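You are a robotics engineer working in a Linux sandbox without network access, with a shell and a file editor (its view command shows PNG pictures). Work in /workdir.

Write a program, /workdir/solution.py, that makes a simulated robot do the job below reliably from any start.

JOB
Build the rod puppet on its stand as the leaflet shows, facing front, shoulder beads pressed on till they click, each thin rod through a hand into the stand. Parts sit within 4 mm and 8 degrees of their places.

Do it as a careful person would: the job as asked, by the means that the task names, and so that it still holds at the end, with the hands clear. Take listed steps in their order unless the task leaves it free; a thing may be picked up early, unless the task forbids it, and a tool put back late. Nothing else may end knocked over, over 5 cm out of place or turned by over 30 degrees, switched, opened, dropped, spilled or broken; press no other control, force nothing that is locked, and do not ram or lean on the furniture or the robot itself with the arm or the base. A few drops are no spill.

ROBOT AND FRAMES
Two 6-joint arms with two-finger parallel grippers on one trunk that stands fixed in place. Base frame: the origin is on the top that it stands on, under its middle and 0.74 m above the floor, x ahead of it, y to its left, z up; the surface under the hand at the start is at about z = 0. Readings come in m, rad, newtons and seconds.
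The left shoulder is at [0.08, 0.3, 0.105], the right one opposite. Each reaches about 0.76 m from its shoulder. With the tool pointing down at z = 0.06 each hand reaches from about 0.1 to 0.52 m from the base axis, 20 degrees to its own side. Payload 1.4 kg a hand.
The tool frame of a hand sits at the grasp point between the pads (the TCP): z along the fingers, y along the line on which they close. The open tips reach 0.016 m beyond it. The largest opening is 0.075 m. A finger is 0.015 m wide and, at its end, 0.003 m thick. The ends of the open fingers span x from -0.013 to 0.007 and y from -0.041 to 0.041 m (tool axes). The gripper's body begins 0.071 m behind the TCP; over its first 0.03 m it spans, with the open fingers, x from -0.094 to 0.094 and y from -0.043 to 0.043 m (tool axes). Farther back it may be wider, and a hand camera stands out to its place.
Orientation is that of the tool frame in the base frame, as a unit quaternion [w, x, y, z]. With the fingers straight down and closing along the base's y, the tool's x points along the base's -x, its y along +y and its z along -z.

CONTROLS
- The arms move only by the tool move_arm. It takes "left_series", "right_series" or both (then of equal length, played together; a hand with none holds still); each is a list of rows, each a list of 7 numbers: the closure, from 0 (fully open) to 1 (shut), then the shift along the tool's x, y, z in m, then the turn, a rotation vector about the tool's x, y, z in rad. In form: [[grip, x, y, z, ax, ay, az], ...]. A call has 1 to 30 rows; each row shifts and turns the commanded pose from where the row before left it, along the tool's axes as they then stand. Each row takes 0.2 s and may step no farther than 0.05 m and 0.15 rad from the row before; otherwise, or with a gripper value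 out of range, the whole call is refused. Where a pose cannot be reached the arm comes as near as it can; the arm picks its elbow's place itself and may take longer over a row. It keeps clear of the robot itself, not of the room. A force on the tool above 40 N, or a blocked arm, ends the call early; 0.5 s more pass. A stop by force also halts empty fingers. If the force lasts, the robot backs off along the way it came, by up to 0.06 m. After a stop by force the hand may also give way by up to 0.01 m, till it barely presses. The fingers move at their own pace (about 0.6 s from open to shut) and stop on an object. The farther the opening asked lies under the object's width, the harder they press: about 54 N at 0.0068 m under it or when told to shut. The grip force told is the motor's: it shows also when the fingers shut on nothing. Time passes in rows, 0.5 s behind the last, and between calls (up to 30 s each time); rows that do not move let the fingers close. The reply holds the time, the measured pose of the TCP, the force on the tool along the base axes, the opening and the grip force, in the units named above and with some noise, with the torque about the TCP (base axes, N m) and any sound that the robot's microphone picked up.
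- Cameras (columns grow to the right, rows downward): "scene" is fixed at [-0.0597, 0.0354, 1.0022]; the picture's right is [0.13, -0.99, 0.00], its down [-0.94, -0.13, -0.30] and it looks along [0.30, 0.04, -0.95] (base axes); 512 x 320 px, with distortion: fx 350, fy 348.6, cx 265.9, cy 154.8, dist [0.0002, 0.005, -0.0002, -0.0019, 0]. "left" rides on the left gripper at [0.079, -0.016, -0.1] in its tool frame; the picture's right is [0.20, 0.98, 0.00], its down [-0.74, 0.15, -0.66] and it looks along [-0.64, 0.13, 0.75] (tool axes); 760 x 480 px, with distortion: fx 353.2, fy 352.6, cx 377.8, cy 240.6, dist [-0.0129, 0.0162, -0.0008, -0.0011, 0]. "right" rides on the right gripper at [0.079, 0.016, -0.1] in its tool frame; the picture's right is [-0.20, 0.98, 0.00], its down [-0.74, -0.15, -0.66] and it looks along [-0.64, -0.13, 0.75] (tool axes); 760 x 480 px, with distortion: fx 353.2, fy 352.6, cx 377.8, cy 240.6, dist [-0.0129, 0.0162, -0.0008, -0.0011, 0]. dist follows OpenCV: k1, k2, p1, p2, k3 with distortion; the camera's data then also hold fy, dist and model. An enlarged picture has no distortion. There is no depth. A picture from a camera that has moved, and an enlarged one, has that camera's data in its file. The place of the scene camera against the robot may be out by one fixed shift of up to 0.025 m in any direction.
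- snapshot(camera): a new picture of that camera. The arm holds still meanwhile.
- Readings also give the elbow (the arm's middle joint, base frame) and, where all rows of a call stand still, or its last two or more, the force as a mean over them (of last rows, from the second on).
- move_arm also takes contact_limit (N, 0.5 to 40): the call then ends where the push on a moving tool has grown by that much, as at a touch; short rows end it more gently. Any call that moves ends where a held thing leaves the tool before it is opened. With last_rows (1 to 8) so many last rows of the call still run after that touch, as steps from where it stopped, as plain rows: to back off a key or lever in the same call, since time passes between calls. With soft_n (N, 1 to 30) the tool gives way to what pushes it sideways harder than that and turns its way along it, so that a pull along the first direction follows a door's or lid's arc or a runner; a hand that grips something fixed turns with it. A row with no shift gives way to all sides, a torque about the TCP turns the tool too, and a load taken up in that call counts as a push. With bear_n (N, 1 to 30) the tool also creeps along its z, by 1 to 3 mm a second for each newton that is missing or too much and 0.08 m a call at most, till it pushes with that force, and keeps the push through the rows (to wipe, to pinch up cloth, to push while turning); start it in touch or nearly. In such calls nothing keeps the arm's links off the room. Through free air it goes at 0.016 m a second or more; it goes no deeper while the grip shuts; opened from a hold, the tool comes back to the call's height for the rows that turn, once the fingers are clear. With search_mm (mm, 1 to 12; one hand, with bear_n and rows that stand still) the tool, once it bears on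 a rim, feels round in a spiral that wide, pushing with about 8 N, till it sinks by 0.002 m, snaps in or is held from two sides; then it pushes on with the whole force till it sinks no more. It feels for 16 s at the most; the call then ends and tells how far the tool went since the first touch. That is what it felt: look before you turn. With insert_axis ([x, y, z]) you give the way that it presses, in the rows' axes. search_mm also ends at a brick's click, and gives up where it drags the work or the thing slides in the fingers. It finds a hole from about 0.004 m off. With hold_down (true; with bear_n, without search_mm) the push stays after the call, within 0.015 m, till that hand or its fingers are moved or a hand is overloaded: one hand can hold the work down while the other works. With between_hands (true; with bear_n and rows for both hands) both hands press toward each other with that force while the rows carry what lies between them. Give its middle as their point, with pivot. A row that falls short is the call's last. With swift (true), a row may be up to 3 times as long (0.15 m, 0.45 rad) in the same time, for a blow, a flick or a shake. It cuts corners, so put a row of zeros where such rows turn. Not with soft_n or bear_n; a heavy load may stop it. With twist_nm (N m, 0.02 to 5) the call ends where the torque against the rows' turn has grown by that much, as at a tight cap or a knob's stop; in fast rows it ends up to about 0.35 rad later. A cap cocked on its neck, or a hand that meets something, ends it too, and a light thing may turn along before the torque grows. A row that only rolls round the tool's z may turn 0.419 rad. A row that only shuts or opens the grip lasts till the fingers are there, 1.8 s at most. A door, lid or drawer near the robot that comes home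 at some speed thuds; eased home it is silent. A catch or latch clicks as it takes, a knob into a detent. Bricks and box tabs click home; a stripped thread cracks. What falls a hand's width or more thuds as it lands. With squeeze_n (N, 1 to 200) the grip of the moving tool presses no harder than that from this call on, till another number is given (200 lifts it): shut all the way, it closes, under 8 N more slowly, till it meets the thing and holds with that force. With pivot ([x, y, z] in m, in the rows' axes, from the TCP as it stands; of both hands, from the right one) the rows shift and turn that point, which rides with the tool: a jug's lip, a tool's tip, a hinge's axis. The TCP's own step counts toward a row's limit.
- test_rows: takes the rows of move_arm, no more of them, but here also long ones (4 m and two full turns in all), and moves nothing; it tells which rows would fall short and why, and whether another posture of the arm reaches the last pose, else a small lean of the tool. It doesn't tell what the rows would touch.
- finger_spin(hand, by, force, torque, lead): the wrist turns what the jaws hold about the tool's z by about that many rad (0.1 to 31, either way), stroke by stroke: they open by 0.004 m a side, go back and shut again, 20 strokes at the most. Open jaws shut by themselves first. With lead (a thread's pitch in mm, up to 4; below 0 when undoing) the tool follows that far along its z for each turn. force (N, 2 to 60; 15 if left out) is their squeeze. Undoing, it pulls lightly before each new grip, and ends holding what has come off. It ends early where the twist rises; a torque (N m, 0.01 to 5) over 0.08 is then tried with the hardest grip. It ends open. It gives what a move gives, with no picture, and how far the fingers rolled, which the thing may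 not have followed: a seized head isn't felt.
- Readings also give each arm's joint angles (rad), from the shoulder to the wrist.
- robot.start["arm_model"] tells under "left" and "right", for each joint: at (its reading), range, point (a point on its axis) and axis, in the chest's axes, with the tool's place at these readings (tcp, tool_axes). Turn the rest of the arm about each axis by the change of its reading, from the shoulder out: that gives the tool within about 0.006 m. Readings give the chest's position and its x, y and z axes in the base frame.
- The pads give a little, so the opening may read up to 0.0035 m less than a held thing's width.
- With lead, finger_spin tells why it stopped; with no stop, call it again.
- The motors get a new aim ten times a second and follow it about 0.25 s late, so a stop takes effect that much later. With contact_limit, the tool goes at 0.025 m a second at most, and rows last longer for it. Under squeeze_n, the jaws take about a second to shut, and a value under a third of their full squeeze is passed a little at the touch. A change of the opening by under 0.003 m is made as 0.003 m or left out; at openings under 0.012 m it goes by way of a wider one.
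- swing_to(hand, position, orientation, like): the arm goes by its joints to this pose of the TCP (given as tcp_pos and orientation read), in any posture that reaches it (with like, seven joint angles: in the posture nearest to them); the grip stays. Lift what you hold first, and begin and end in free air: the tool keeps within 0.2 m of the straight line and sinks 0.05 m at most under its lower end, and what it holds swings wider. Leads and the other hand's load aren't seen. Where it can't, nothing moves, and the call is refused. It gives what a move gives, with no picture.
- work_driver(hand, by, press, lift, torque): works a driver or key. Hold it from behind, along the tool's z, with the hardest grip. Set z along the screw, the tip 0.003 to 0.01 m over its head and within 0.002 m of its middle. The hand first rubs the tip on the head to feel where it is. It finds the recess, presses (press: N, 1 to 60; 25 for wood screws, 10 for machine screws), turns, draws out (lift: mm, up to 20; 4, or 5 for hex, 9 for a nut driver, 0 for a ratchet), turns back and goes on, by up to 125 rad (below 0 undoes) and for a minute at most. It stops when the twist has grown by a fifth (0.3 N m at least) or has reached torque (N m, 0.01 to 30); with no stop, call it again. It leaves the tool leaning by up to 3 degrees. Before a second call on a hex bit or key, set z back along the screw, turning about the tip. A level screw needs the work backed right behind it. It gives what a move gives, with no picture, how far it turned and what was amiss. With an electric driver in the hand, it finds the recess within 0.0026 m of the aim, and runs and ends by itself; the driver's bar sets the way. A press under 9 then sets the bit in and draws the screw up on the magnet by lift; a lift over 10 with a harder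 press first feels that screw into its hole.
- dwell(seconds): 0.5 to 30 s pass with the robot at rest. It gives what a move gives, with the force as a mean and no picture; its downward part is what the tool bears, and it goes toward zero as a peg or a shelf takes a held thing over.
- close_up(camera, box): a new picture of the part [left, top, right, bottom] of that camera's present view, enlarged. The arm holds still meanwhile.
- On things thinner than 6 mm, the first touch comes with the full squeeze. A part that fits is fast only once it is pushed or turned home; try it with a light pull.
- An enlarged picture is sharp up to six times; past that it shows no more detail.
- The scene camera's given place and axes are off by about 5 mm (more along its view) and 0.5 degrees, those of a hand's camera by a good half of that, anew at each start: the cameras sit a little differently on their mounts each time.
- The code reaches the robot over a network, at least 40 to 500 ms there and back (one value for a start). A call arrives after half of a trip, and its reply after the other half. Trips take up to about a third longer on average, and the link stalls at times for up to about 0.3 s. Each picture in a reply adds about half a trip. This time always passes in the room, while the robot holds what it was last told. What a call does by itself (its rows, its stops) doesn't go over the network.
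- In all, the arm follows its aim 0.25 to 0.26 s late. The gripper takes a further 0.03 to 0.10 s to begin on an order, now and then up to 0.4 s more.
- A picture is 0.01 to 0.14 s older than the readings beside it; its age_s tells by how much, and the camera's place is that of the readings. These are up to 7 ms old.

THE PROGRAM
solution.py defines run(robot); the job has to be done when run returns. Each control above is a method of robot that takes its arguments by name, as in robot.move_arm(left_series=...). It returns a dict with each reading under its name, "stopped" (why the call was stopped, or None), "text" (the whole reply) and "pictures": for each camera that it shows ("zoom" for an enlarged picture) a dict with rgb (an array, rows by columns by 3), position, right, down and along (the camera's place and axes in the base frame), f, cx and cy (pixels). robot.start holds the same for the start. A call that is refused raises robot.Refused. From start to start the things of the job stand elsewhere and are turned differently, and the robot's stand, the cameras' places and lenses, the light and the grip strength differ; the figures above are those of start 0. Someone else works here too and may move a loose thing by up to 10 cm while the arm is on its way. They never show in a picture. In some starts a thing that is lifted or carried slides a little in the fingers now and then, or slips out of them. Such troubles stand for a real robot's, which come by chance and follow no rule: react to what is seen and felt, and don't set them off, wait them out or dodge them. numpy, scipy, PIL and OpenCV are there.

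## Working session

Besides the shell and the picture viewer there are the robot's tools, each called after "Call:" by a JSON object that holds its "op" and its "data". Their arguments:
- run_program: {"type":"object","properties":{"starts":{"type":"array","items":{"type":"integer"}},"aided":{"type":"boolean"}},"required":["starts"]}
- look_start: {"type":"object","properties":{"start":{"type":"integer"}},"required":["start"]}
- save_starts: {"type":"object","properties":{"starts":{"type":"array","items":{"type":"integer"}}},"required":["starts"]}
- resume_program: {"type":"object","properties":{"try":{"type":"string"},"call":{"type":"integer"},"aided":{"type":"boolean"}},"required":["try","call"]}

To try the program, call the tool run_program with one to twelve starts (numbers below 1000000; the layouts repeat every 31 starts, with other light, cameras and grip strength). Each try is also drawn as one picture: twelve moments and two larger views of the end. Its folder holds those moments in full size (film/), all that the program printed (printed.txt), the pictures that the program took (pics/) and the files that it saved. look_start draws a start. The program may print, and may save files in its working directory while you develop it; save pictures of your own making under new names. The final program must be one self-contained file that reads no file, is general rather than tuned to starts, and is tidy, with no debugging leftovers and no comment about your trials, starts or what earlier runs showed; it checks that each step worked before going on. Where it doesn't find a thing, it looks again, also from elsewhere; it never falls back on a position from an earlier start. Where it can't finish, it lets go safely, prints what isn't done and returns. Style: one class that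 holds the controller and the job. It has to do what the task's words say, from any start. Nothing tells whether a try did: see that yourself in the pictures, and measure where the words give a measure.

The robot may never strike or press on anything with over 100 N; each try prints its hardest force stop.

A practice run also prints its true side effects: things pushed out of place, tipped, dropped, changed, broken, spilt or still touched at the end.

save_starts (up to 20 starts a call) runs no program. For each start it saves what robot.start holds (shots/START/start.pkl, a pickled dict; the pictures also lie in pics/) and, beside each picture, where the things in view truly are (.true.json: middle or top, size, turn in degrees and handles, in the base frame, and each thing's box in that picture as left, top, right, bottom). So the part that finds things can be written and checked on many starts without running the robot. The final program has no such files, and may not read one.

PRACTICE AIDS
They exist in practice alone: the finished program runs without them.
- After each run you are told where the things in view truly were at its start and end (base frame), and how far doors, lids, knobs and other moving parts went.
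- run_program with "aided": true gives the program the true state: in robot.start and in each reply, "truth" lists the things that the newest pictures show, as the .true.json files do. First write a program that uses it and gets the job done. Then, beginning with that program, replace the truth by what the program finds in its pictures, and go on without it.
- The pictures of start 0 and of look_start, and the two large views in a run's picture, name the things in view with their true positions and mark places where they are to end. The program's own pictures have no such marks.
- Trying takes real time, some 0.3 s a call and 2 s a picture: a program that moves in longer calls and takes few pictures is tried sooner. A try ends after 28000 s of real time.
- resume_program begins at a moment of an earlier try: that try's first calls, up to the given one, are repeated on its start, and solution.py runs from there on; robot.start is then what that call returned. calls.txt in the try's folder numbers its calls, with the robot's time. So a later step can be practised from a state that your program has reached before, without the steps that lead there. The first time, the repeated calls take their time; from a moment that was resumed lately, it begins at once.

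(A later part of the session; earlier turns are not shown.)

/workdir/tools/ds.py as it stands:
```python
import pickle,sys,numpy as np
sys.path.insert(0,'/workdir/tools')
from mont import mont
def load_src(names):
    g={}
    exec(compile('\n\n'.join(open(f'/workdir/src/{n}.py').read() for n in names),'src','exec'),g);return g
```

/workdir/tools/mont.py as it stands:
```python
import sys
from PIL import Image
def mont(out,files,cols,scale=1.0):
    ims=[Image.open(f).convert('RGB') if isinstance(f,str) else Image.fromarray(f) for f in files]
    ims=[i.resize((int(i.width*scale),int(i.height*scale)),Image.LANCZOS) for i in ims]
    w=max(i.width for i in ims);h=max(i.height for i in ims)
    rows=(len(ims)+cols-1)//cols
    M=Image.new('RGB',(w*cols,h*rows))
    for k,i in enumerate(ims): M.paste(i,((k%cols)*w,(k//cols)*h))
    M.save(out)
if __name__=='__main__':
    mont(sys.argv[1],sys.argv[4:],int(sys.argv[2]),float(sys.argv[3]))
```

View /workdir/start0/pics/000_scene.png

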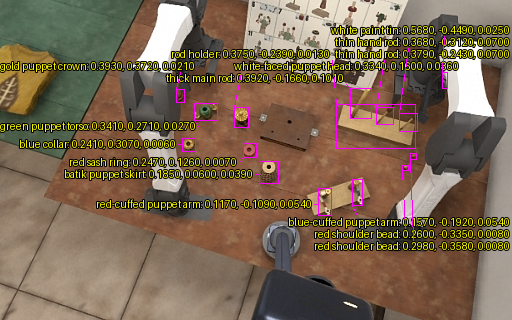

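```bash
cd /workdir && ls shots/0 shots/0/pics start0/pics runs/007_start0 && cat shots/0/pics/*scene*.true.json | head -c 5000; python -c "
import pickle
D=pickle.load(open('tmp/g0.pkl','rb'))
for i,d in enumerate(D): print(i,d[0],d[1],'dist' in d[2],'C' in d[2], round(d[2]['f']), end=' | ')
"
```

```text
runs/007_start0:
calls.txt
data.pkl
film
film.png
fric.pkl
pics
printed.txt
solution.py

shots/0:
pics
start.pkl

shots/0/pics:
000_left.json
000_left.png
000_left.true.json
000_right.json
000_right.png
000_right.true.json
000_scene.json
000_scene.png
000_scene.true.json

start0/pics:
000_left.json
000_left.png
000_right.json
000_right.png
000_scene.json
000_scene.png
{"time_s": 0.0, "things": [{"name": "thick main rod", "centre": [0.392, -0.166, 0.101], "size": [0.012, 0.012, 0.19], "yaw": -99.0, "tilt": 0, "foot_top_z": [0.006, 0.196], "box": [350, 88, 371, 118]}, {"name": "batik puppet skirt", "centre": [0.185, 0.06, 0.039], "size": [0.056, 0.056, 0.078], "yaw": -83.0, "tilt": 0, "foot_top_z": [0.0, 0.078], "box": [259, 161, 278, 183]}, {"name": "red sash ring", "centre": [0.247, 0.126, 0.007], "size": [0.04, 0.04, 0.014], "yaw": 142.0, "tilt": 0, "foot_top_z": [0.0, 0.014], "box": [243, 143, 256, 157]}, {"name": "green puppet torso", "centre": [0.341, 0.271, 0.027], "size": [0.074, 0.031, 0.053], "yaw": -53.0, "tilt": 0, "foot_top_z": [0.0, 0.053], "box": [194, 103, 217, 120]}, {"name": "blue collar", "centre": [0.241, 0.307, 0.006], "size": [0.036, 0.036, 0.012], "yaw": -45.0, "tilt": 0, "foot_top_z": [0.0, 0.012], "box": [182, 138, 195, 151]}, {"name": "white-faced puppet head", "centre": [0.334, 0.16, 0.036], "size": [0.043, 0.063, 0.072], "yaw": 126.0, "tilt": 0, "foot_top_z": [0.0, 0.072], "box": [234, 107, 248, 127]}, {"name": "gold puppet crown", "centre":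 [0.393, 0.372, 0.021], "size": [0.038, 0.038, 0.042], "yaw": 37.0, "tilt": 0, "foot_top_z": [0.0, 0.042], "box": [176, 89, 184, 102]}, {"name": "red-cuffed puppet arm", "centre": [0.117, -0.109, 0.054], "size": [0.03, 0.06, 0.06], "yaw": -64.0, "tilt": 3, "foot_top_z": [0.023, 0.086], "box": [318, 188, 331, 215]}, {"name": "thin hand rod", "centre": [0.379, -0.243, 0.07], "size": [0.012, 0.012, 0.128], "yaw": -99.0, "tilt": 3, "foot_top_z": [0.006, 0.134], "box": [376, 107, 393, 124]}, {"name": "blue-cuffed puppet arm", "centre": [0.157, -0.192, 0.054], "size": [0.03, 0.06, 0.06], "yaw": -64.0, "tilt": 3, "foot_top_z": [0.023, 0.086], "box": [352, 179, 362, 205]}, {"name": "thin hand rod", "centre": [0.368, -0.312, 0.07], "size": [0.012, 0.012, 0.128], "yaw": -99.0, "tilt": 3, "foot_top_z": [0.006, 0.134], "box": [399, 113, 417, 131]}, {"name": "red shoulder bead", "centre": [0.26, -0.335, 0.008], "size": [0.014, 0.014, 0.015], "yaw": -99.0, "tilt": 0, "foot_top_z": [0.0, 0.015], "box": [402, 165, 408, 170]}, {"name": "red shoulder bead", "centre": [0.298, -0.358, 0.008], "size": [0.014, 0.014, 0.015], "yaw": 131.0, "tilt": 0, "foot_top_z": [0.0, 0.015], "box": [410, 153, 416, 159]}, {"name": "rod holder", "centre": [0.375, -0.239, 0.013], "size": [0.22, 0.07, 0.026], "yaw": -99.0, "tilt": 0, "foot_top_z": [0.0, 0.026], "box": [336, 104, 415, 148]}, {"name": "red paint tin", "centre": [0.604, -0.388, 0.025], "size": [0.054, 0.054, 0.05], "yaw": -99.0, "tilt": 0, "foot_top_z": [0.0, 0.05]}, {"name": "white paint tin", "centre": [0.568, -0.449, 0.025], "size": [0.054, 0.054, 0.05], "yaw": -59.0, "tilt": 0, "foot_top_z": [0.0, 0.05], "box": [442, 72, 447, 88]}]}0 start scene True True 350 | 1 start left True False 353 | 2 start right True False 353 | 3 map scene True True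 350 | 4 map scene False True 1394 | 5 map scene False True 1395 | 6 map scene False True 1394 | 7 map scene False True 1394 | 8 map scene False True 1394 | 9 map scene False True 1392 | 10 map scene False True 1392 | 11 map scene False True 1392 | 12 map scene False True 1392 | 13 cal left True True 353 | 14 batik puppet skirt1 left False True 805 | 15 cal left True True 353 | 16 batik puppet skirt1 left False True 1094 | 17 cal left True True 353 | 18 batik puppet skirt1 left False True 1519 | 19 cal left True True 353 | 20 red sash ring2 left False True 2089 | 21 cal left True True 353 | 22 red sash ring2 left False True 1341 | 23 cal left True True 353 | 24 red sash ring2 left False True 1980 | 25 cal left True True 353 | 26 green puppet torso3 left False True 1193 | 27 cal left True False 353 | 28 cal left True True 353 | 29 green puppet torso3 left False True 1187 | 30 cal left True True 353 | 31 green puppet torso3 left False True 1230 | 32 cal left True True 353 | 33 blue collar4 left False True 1756 | 34 cal left True True 353 | 35 blue collar4 left False True 1951 | 36 cal left True True 353 | 37 blue collar4 left False True 2102 | 38 cal left True True 353 | 39 blue collar4 left False True 1743 | 40 cal left True True 353 | 41 white-faced puppet head5 left False True 1072 | 42 cal left True False 353 | 43 cal left True True 353 | 44 white-faced puppet head5 left False True 1369 | 45 cal left True True 353 | 46 gold puppet crown6 left False True 1915 | 47 cal left True True 353 | 48 gold puppet crown6 left False True 1694 | 49 cal left True True 353 | 50 gold puppet crown6 left False True 2081 | 51 cal left True True 353 | 52 stand left False True 479 | 53 cal left True True 353 | 54 stand left False True 688 | 55 cal left True True 353 | 56 stand left False True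 574 | 57 cal left True True 353 | 58 stand left False True 642 | 59 cal right True True 353 | 60 thick main rod0 right False True 702 | 61 cal right True True 353 | 62 thick main rod0 right False True 500 | 63 cal right True True 353 | 64 thick main rod0 right False True 421 | 65 cal right True True 353 | 66 thin hand rod8 right False True 789 | 67 cal right True True 353 | 68 thin hand rod10 right False True 627 | 69 cal right True True 353 | 70 thin hand rod10 right False True 843 | 71 cal right True True 353 | 72 red shoulder bead11 right False True 2095 | 73 cal right True True 353 | 74 red shoulder bead11 right False True 2108 | 75 cal right True True 353 | 76 rod holder13 right False True 529 | 77 cal right True True 353 | 78 rod holder13 right False True 549 | 79 cal right True True 353 | 80 rod holder13 right False True 488 | 
```

```bash
cd /workdir && python -c "
import sys;sys.path.insert(0,'tools')
from ds import *
D=pickle.load(open('tmp/g0.pkl','rb'))
g=lambda i:(255*(D[i][2]['rgb'][:,130:630]/255)**0.75).astype(np.uint8)
mont('tmp/a.png',[g(i) for i in (14,16,18,20,22,24,26,29,31,33,35,37)],4,1.0)
mont('tmp/b.png',[g(i) for i in (39,41,44,46,48,50,72,74,66,68,70,60)],4,1.0)
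"
```

```text
(no output)
```

View /workdir/tmp/a.png

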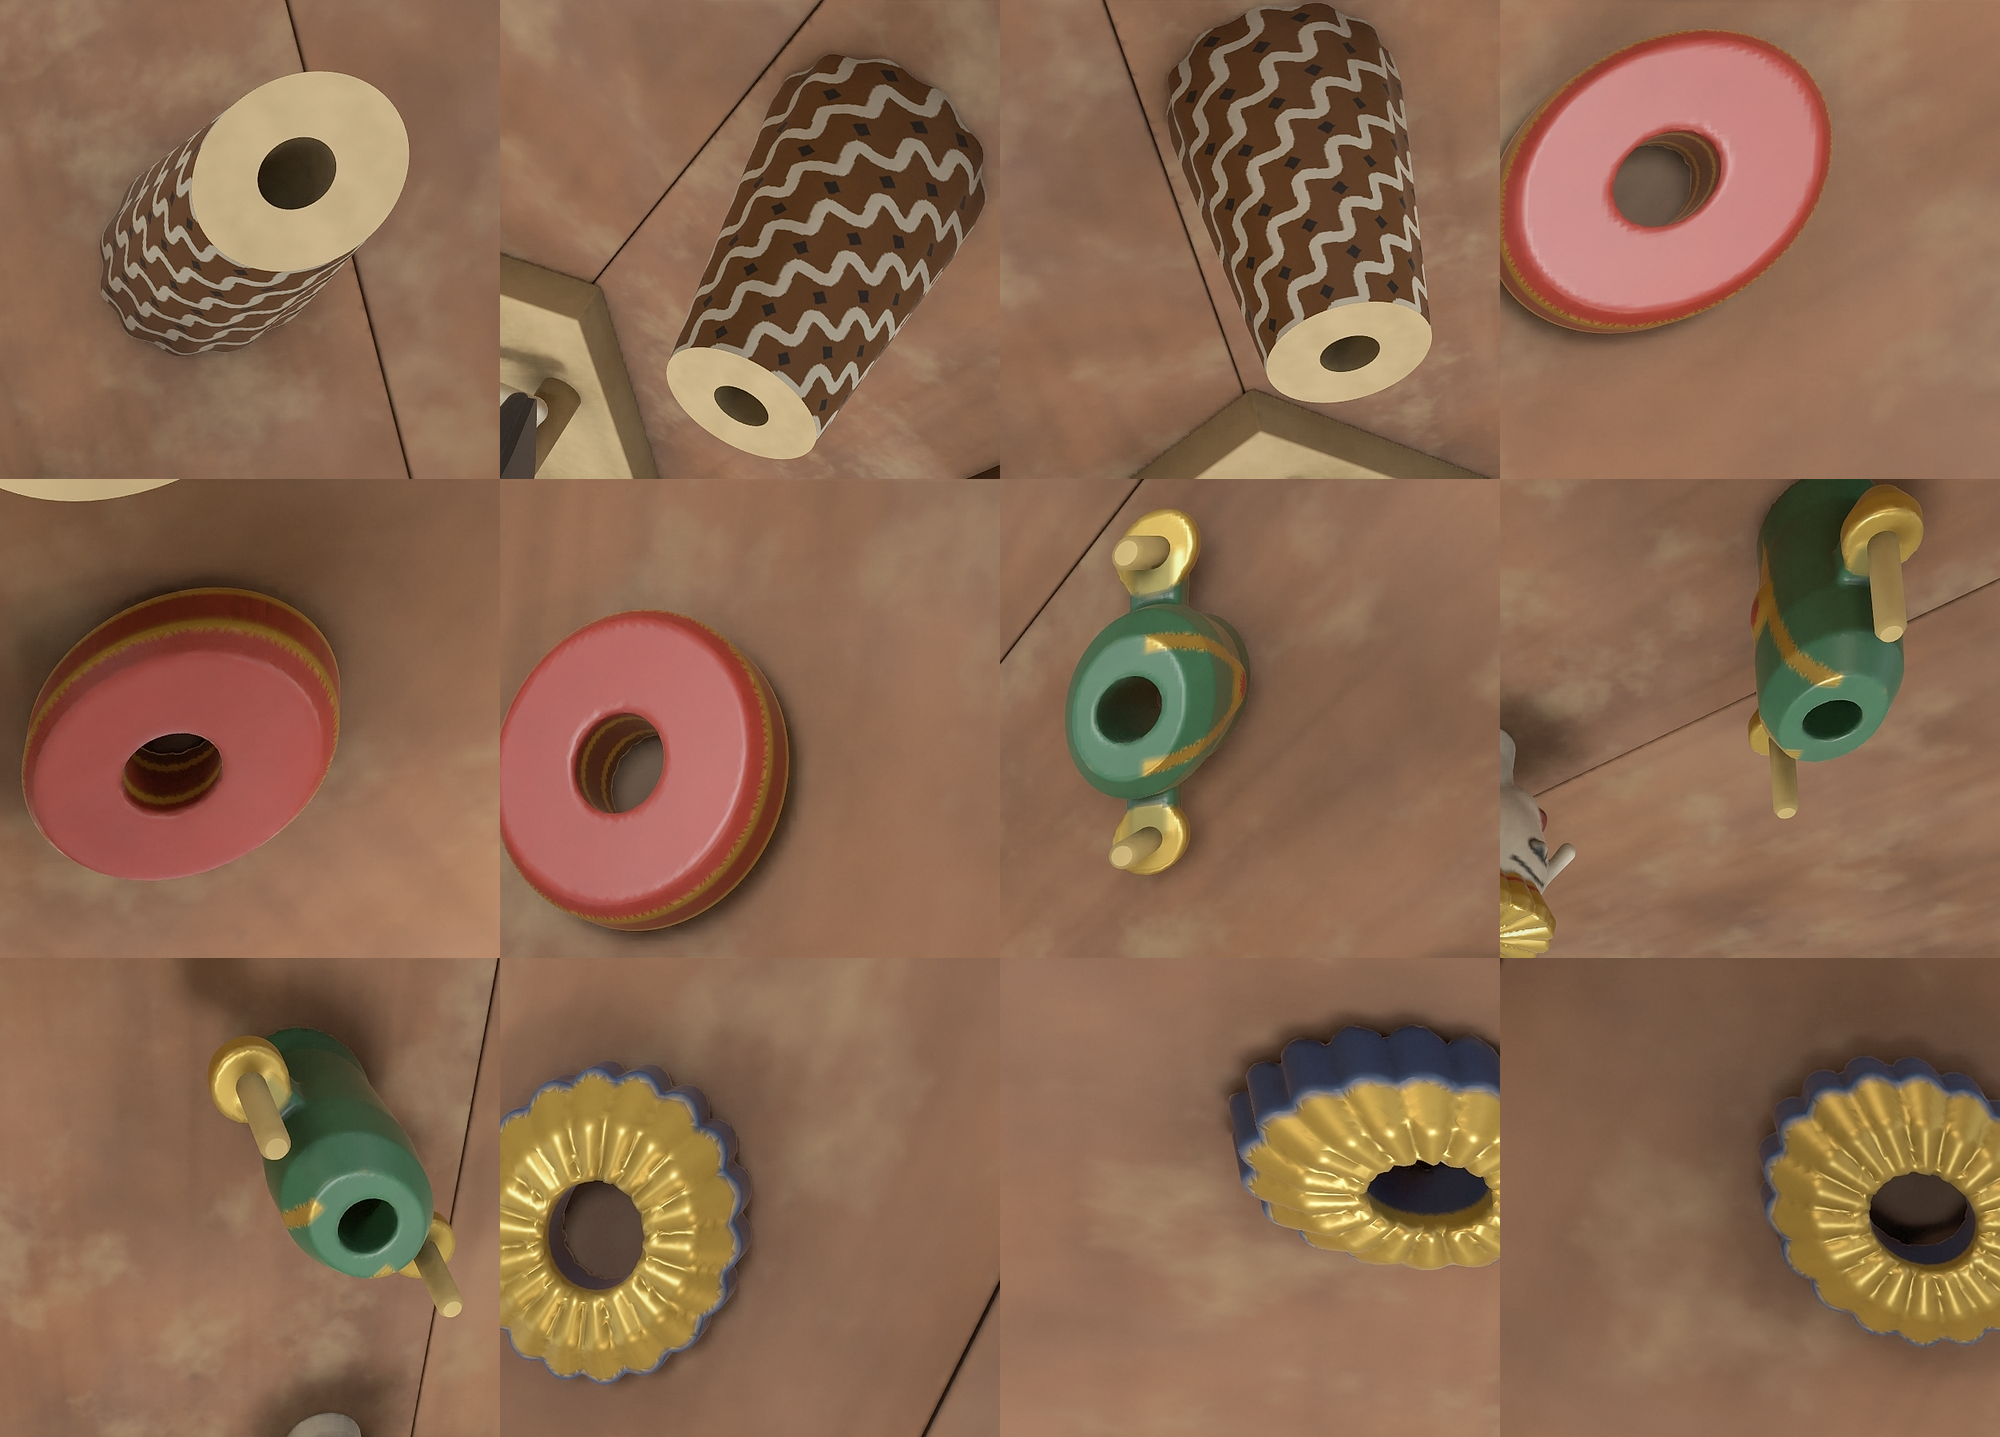

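View /workdir/tmp/b.png

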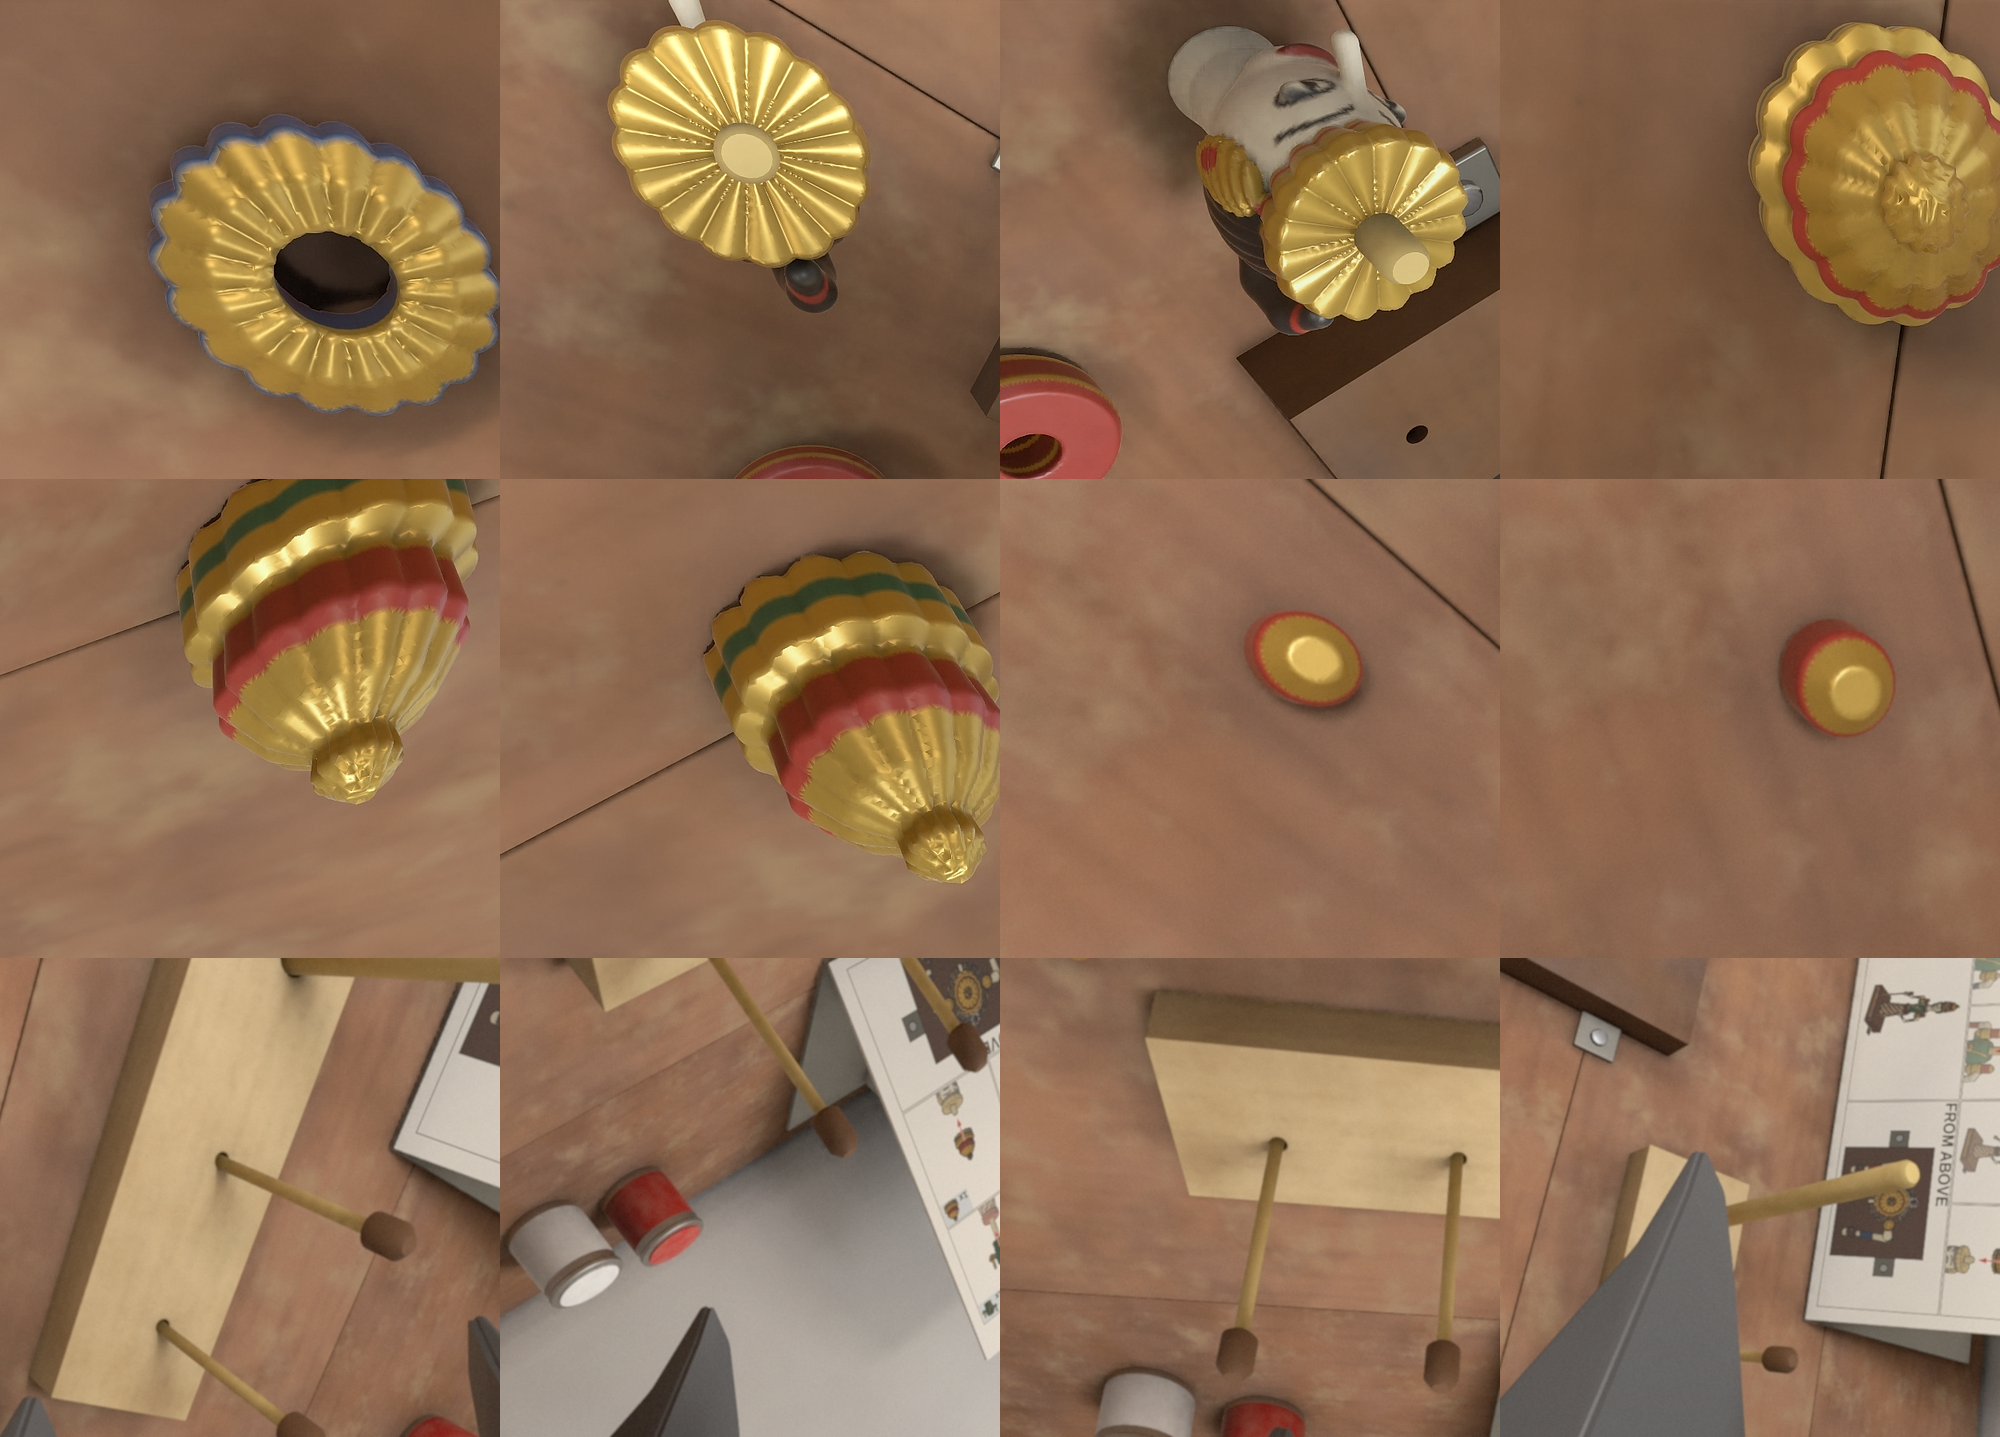

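```bash
cd /workdir && python -c "
import sys;sys.path.insert(0,'tools')
from ds import *
D=pickle.load(open('tmp/h3.pkl','rb'));E=pickle.load(open('tmp/h10.pkl','rb'))
for X in D,E:
  print([(i,d[0][:9],'C' in d[2]) for i,d in enumerate(X) if i>12 and 'dist' not in d[2]])
g=lambda D,i:(255*(D[i][2]['rgb'][:,60:700]/255)**0.75).astype(np.uint8)
z=lambda X:[g(X,i) for i,d in enumerate(X) if i>12 and 'dist' not in d[2]]
mont('tmp/a.png',z(D),4,0.75)
mont('tmp/b.png',z(E),4,0.75)
"
```

```text
[(14, 'white-fac', True), (16, 'white-fac', True), (19, 'white-fac', True), (21, 'stand', True), (23, 'stand', True), (25, 'stand', True), (27, 'stand', True), (29, 'stand', True), (31, 'red-cuffe', True), (33, 'red-cuffe', True), (35, 'blue-cuff', True)]
[(15, 'green pup', True), (17, 'green pup', True), (20, 'red-cuffe', True), (22, 'red-cuffe', True), (24, 'red-cuffe', True), (26, 'red-cuffe', True), (28, 'red-cuffe', True), (30, 'blue-cuff', True), (32, 'blue-cuff', True), (34, 'blue-cuff', True)]
```

View /workdir/tmp/a.png

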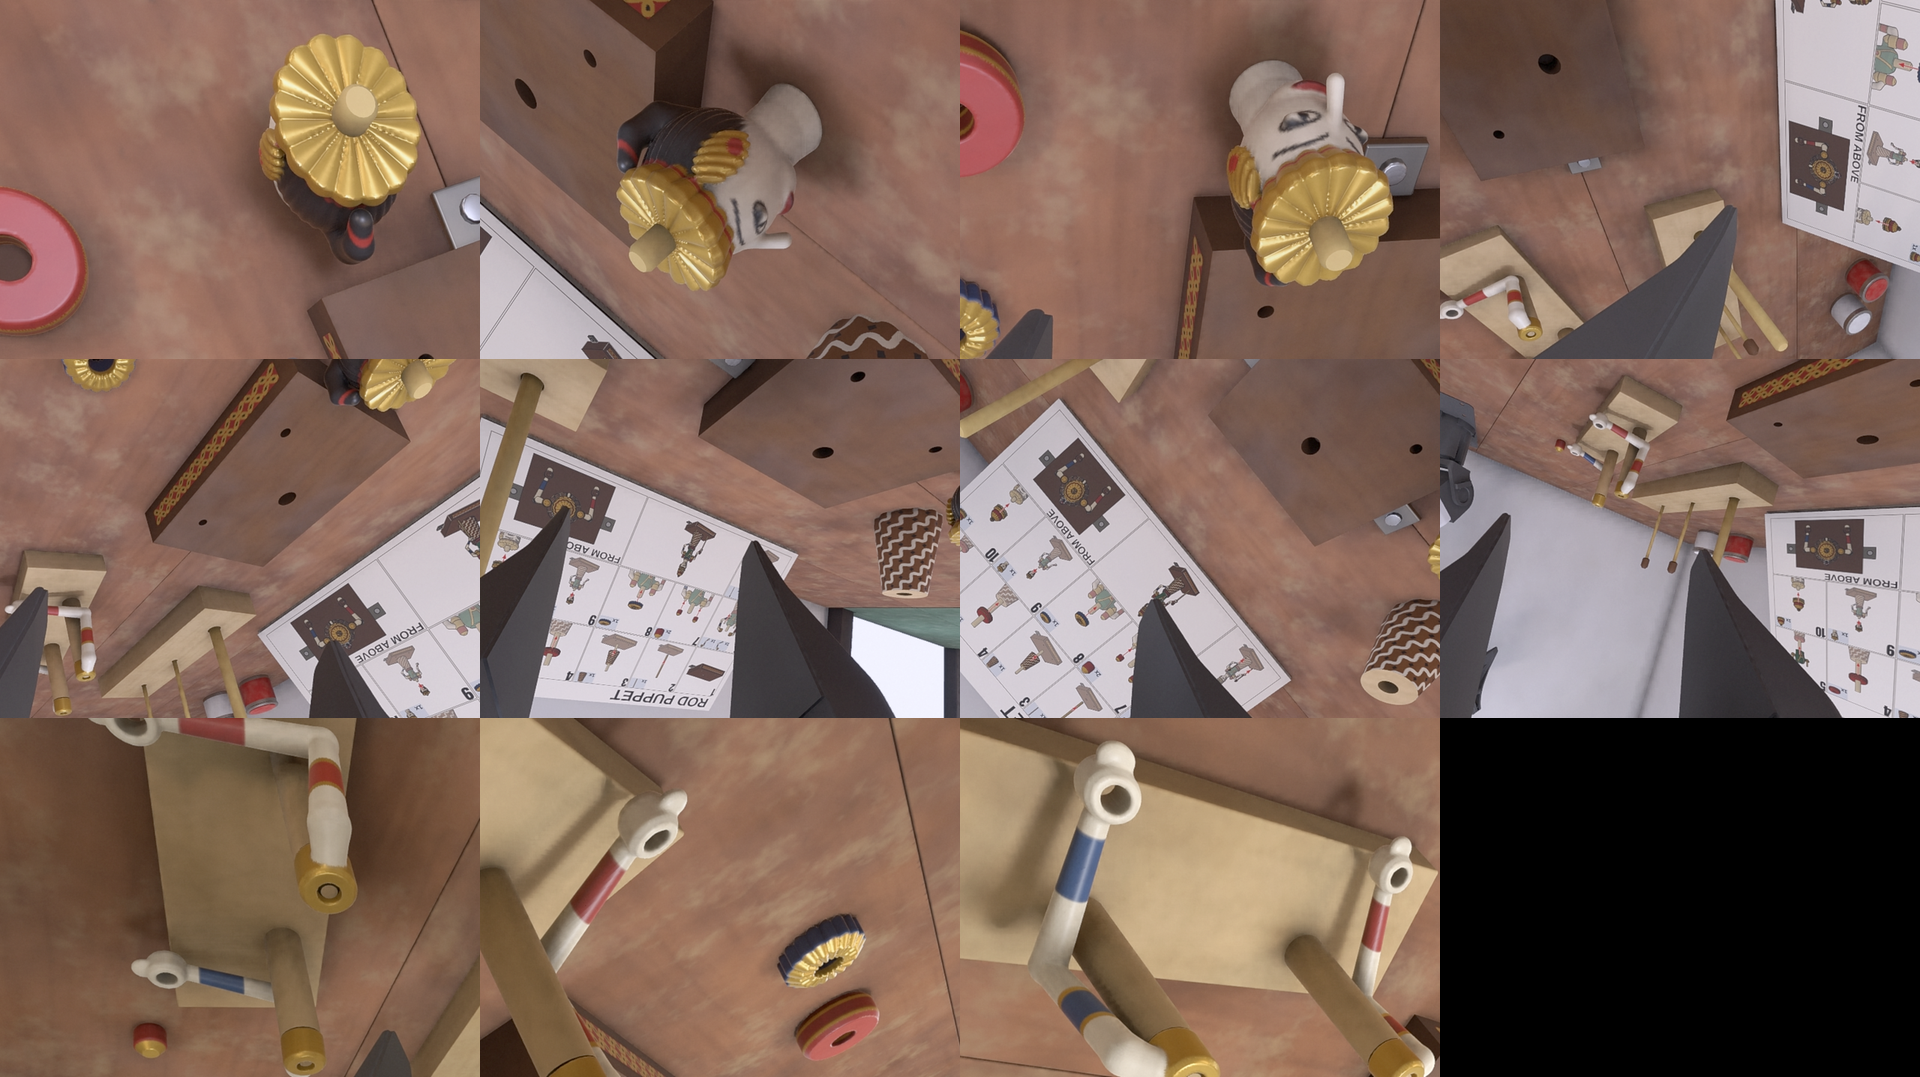

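View /workdir/tmp/b.png

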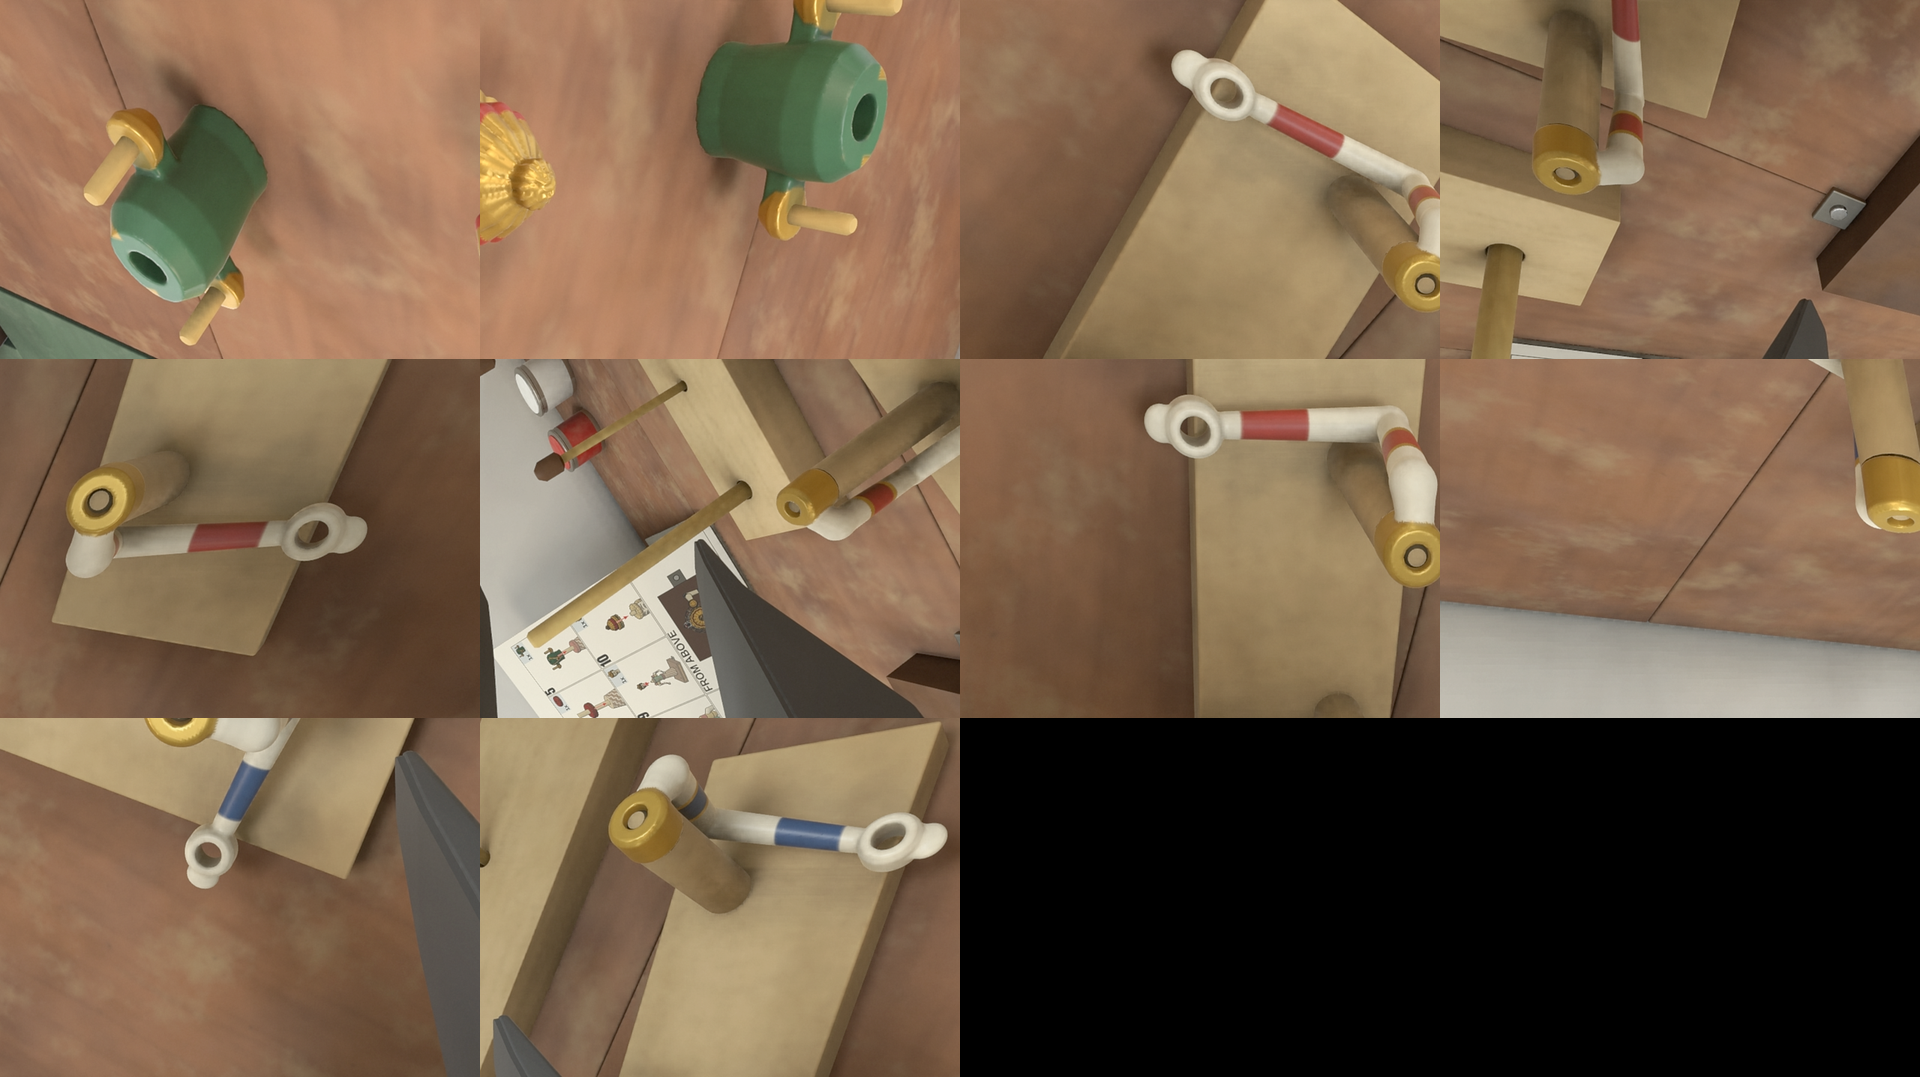

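```bash
cd /workdir && python -c "
import sys;sys.path.insert(0,'tools')
from ds import *
import json,glob
for s in range(15):
  T={}
  for f in glob.glob(f'shots/{s}/pics/*.true.json'):
    for t in json.load(open(f))['things']: T[t['name']]=t
  j=json.load(open(f'shots/{s}/pics/000_scene.json'))
  print(s,' '.join('%s(%d,%d,%d)'%(k[:8],t['centre'][0]*1000,t['centre'][1]*1000,t['yaw']) for k,t in sorted(T.items()) if any(w in k for w in('leaf','holder','red-cuf','tin','shirt'))), [round(v,2) for v in j['position']], j.get('f',j.get('fx')))
mont('tmp/a.png',[f'shots/{s}/pics/000_scene.png' for s in range(15)],4,0.95)
"
```

```text
0 red pain(604,-388,-99) red-cuff(117,-109,-64) rod hold(375,-239,-99) white pa(568,-449,-59) [-0.06, 0.04, 1.0] 350.0
1 arm hold(176,-432,-137) folded y(374,649,-98) red-cuff(203,-394,-137) rod hold(386,-487,-90) [0.11, 0.07, 1.06] 262.9
2 arm hold(147,-397,-106) folded y(382,649,-101) red-cuff(150,-350,-105) rod hold(340,-501,-93) [-0.28, 1.56, 1.4] 440.6
3 arm hold(258,-69,-90) puppet l(656,80,-99) red pain(639,-282,-99) red-cuff(248,-23,-89) rod hold(410,-133,-99) white pa(604,-343,-59) [-0.09, 0.05, 1.4] 440.6
4 arm hold(235,-320,-86) puppet l(621,-97,-99) red pain(604,-459,-99) red-cuff(222,-274,-86) rod hold(377,-346,-90) white pa(568,-520,-59) [0.11, 0.34, 1.05] 257.0
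5 arm hold(426,-311,-83) puppet l(558,120,-54) red-cuff(412,-267,-83) rod hold(527,-218,-65) white pa(820,-216,-14) [0.13, -0.24, 1.1] 329.9
6 arm hold(175,-134,-62) puppet l(656,9,-99) red pain(639,-353,-99) red-cuff(146,-97,-62) rod hold(420,-232,-103) white pa(604,-414,-59) [0.1, 0.02, 1.1] 323.7
7 arm hold(145,-184,-65) puppet l(621,-26,-99) red pain(604,-388,-99) red-cuff(117,-146,-65) rod hold(376,-280,-115) white pa(568,-449,-59) [-0.03, 0.43, 1.35] 440.6
8 red pain(639,-353,-99) red-cuff(160,-111,-75) rod hold(402,-215,-130) white pa(604,-414,-59) [-0.01, 0.11, 1.16] 400.5
9 arm hold(335,-409,-22) puppet l(558,20,-54) red-cuff(289,-400,-22) rod hold(547,-311,-57) [-0.03, -0.3, 1.01] 386.0
10 arm hold(259,-296,-91) puppet l(621,-97,-99) red pain(604,-459,-99) red-cuff(250,-250,-91) rod hold(365,-351,-100) [0.09, 0.26, 1.1] 416.9
11 arm hold(190,-139,-87) puppet l(621,44,-99) red pain(604,-318,-99) red-cuff(179,-94,-87) rod hold(358,-183,-100) white pa(568,-379,-59) [0.04, 0.37, 1.1] 280.2
12 red pain(604,-318,-99) red-cuff(210,-114,-119) rod hold(375,-177,-113) white pa(568,-379,-59) [-0.08, 0.18, 1.03] 398.0
13 arm hold(166,-197,-68) puppet l(621,-26,-99) red pain(604,-388,-99) red-cuff(140,-158,-67) rod hold(377,-272,-96) [0.1, -0.01, 1.06] 359.5
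14 arm hold(155,-132,-102) puppet l(621,-26,-99) red pain(604,-388,-99) red-cuff(156,-85,-102) rod hold(362,-266,-122) white pa(568,-449,-59) [0.02, -0.22, 1.09] 305.0
```

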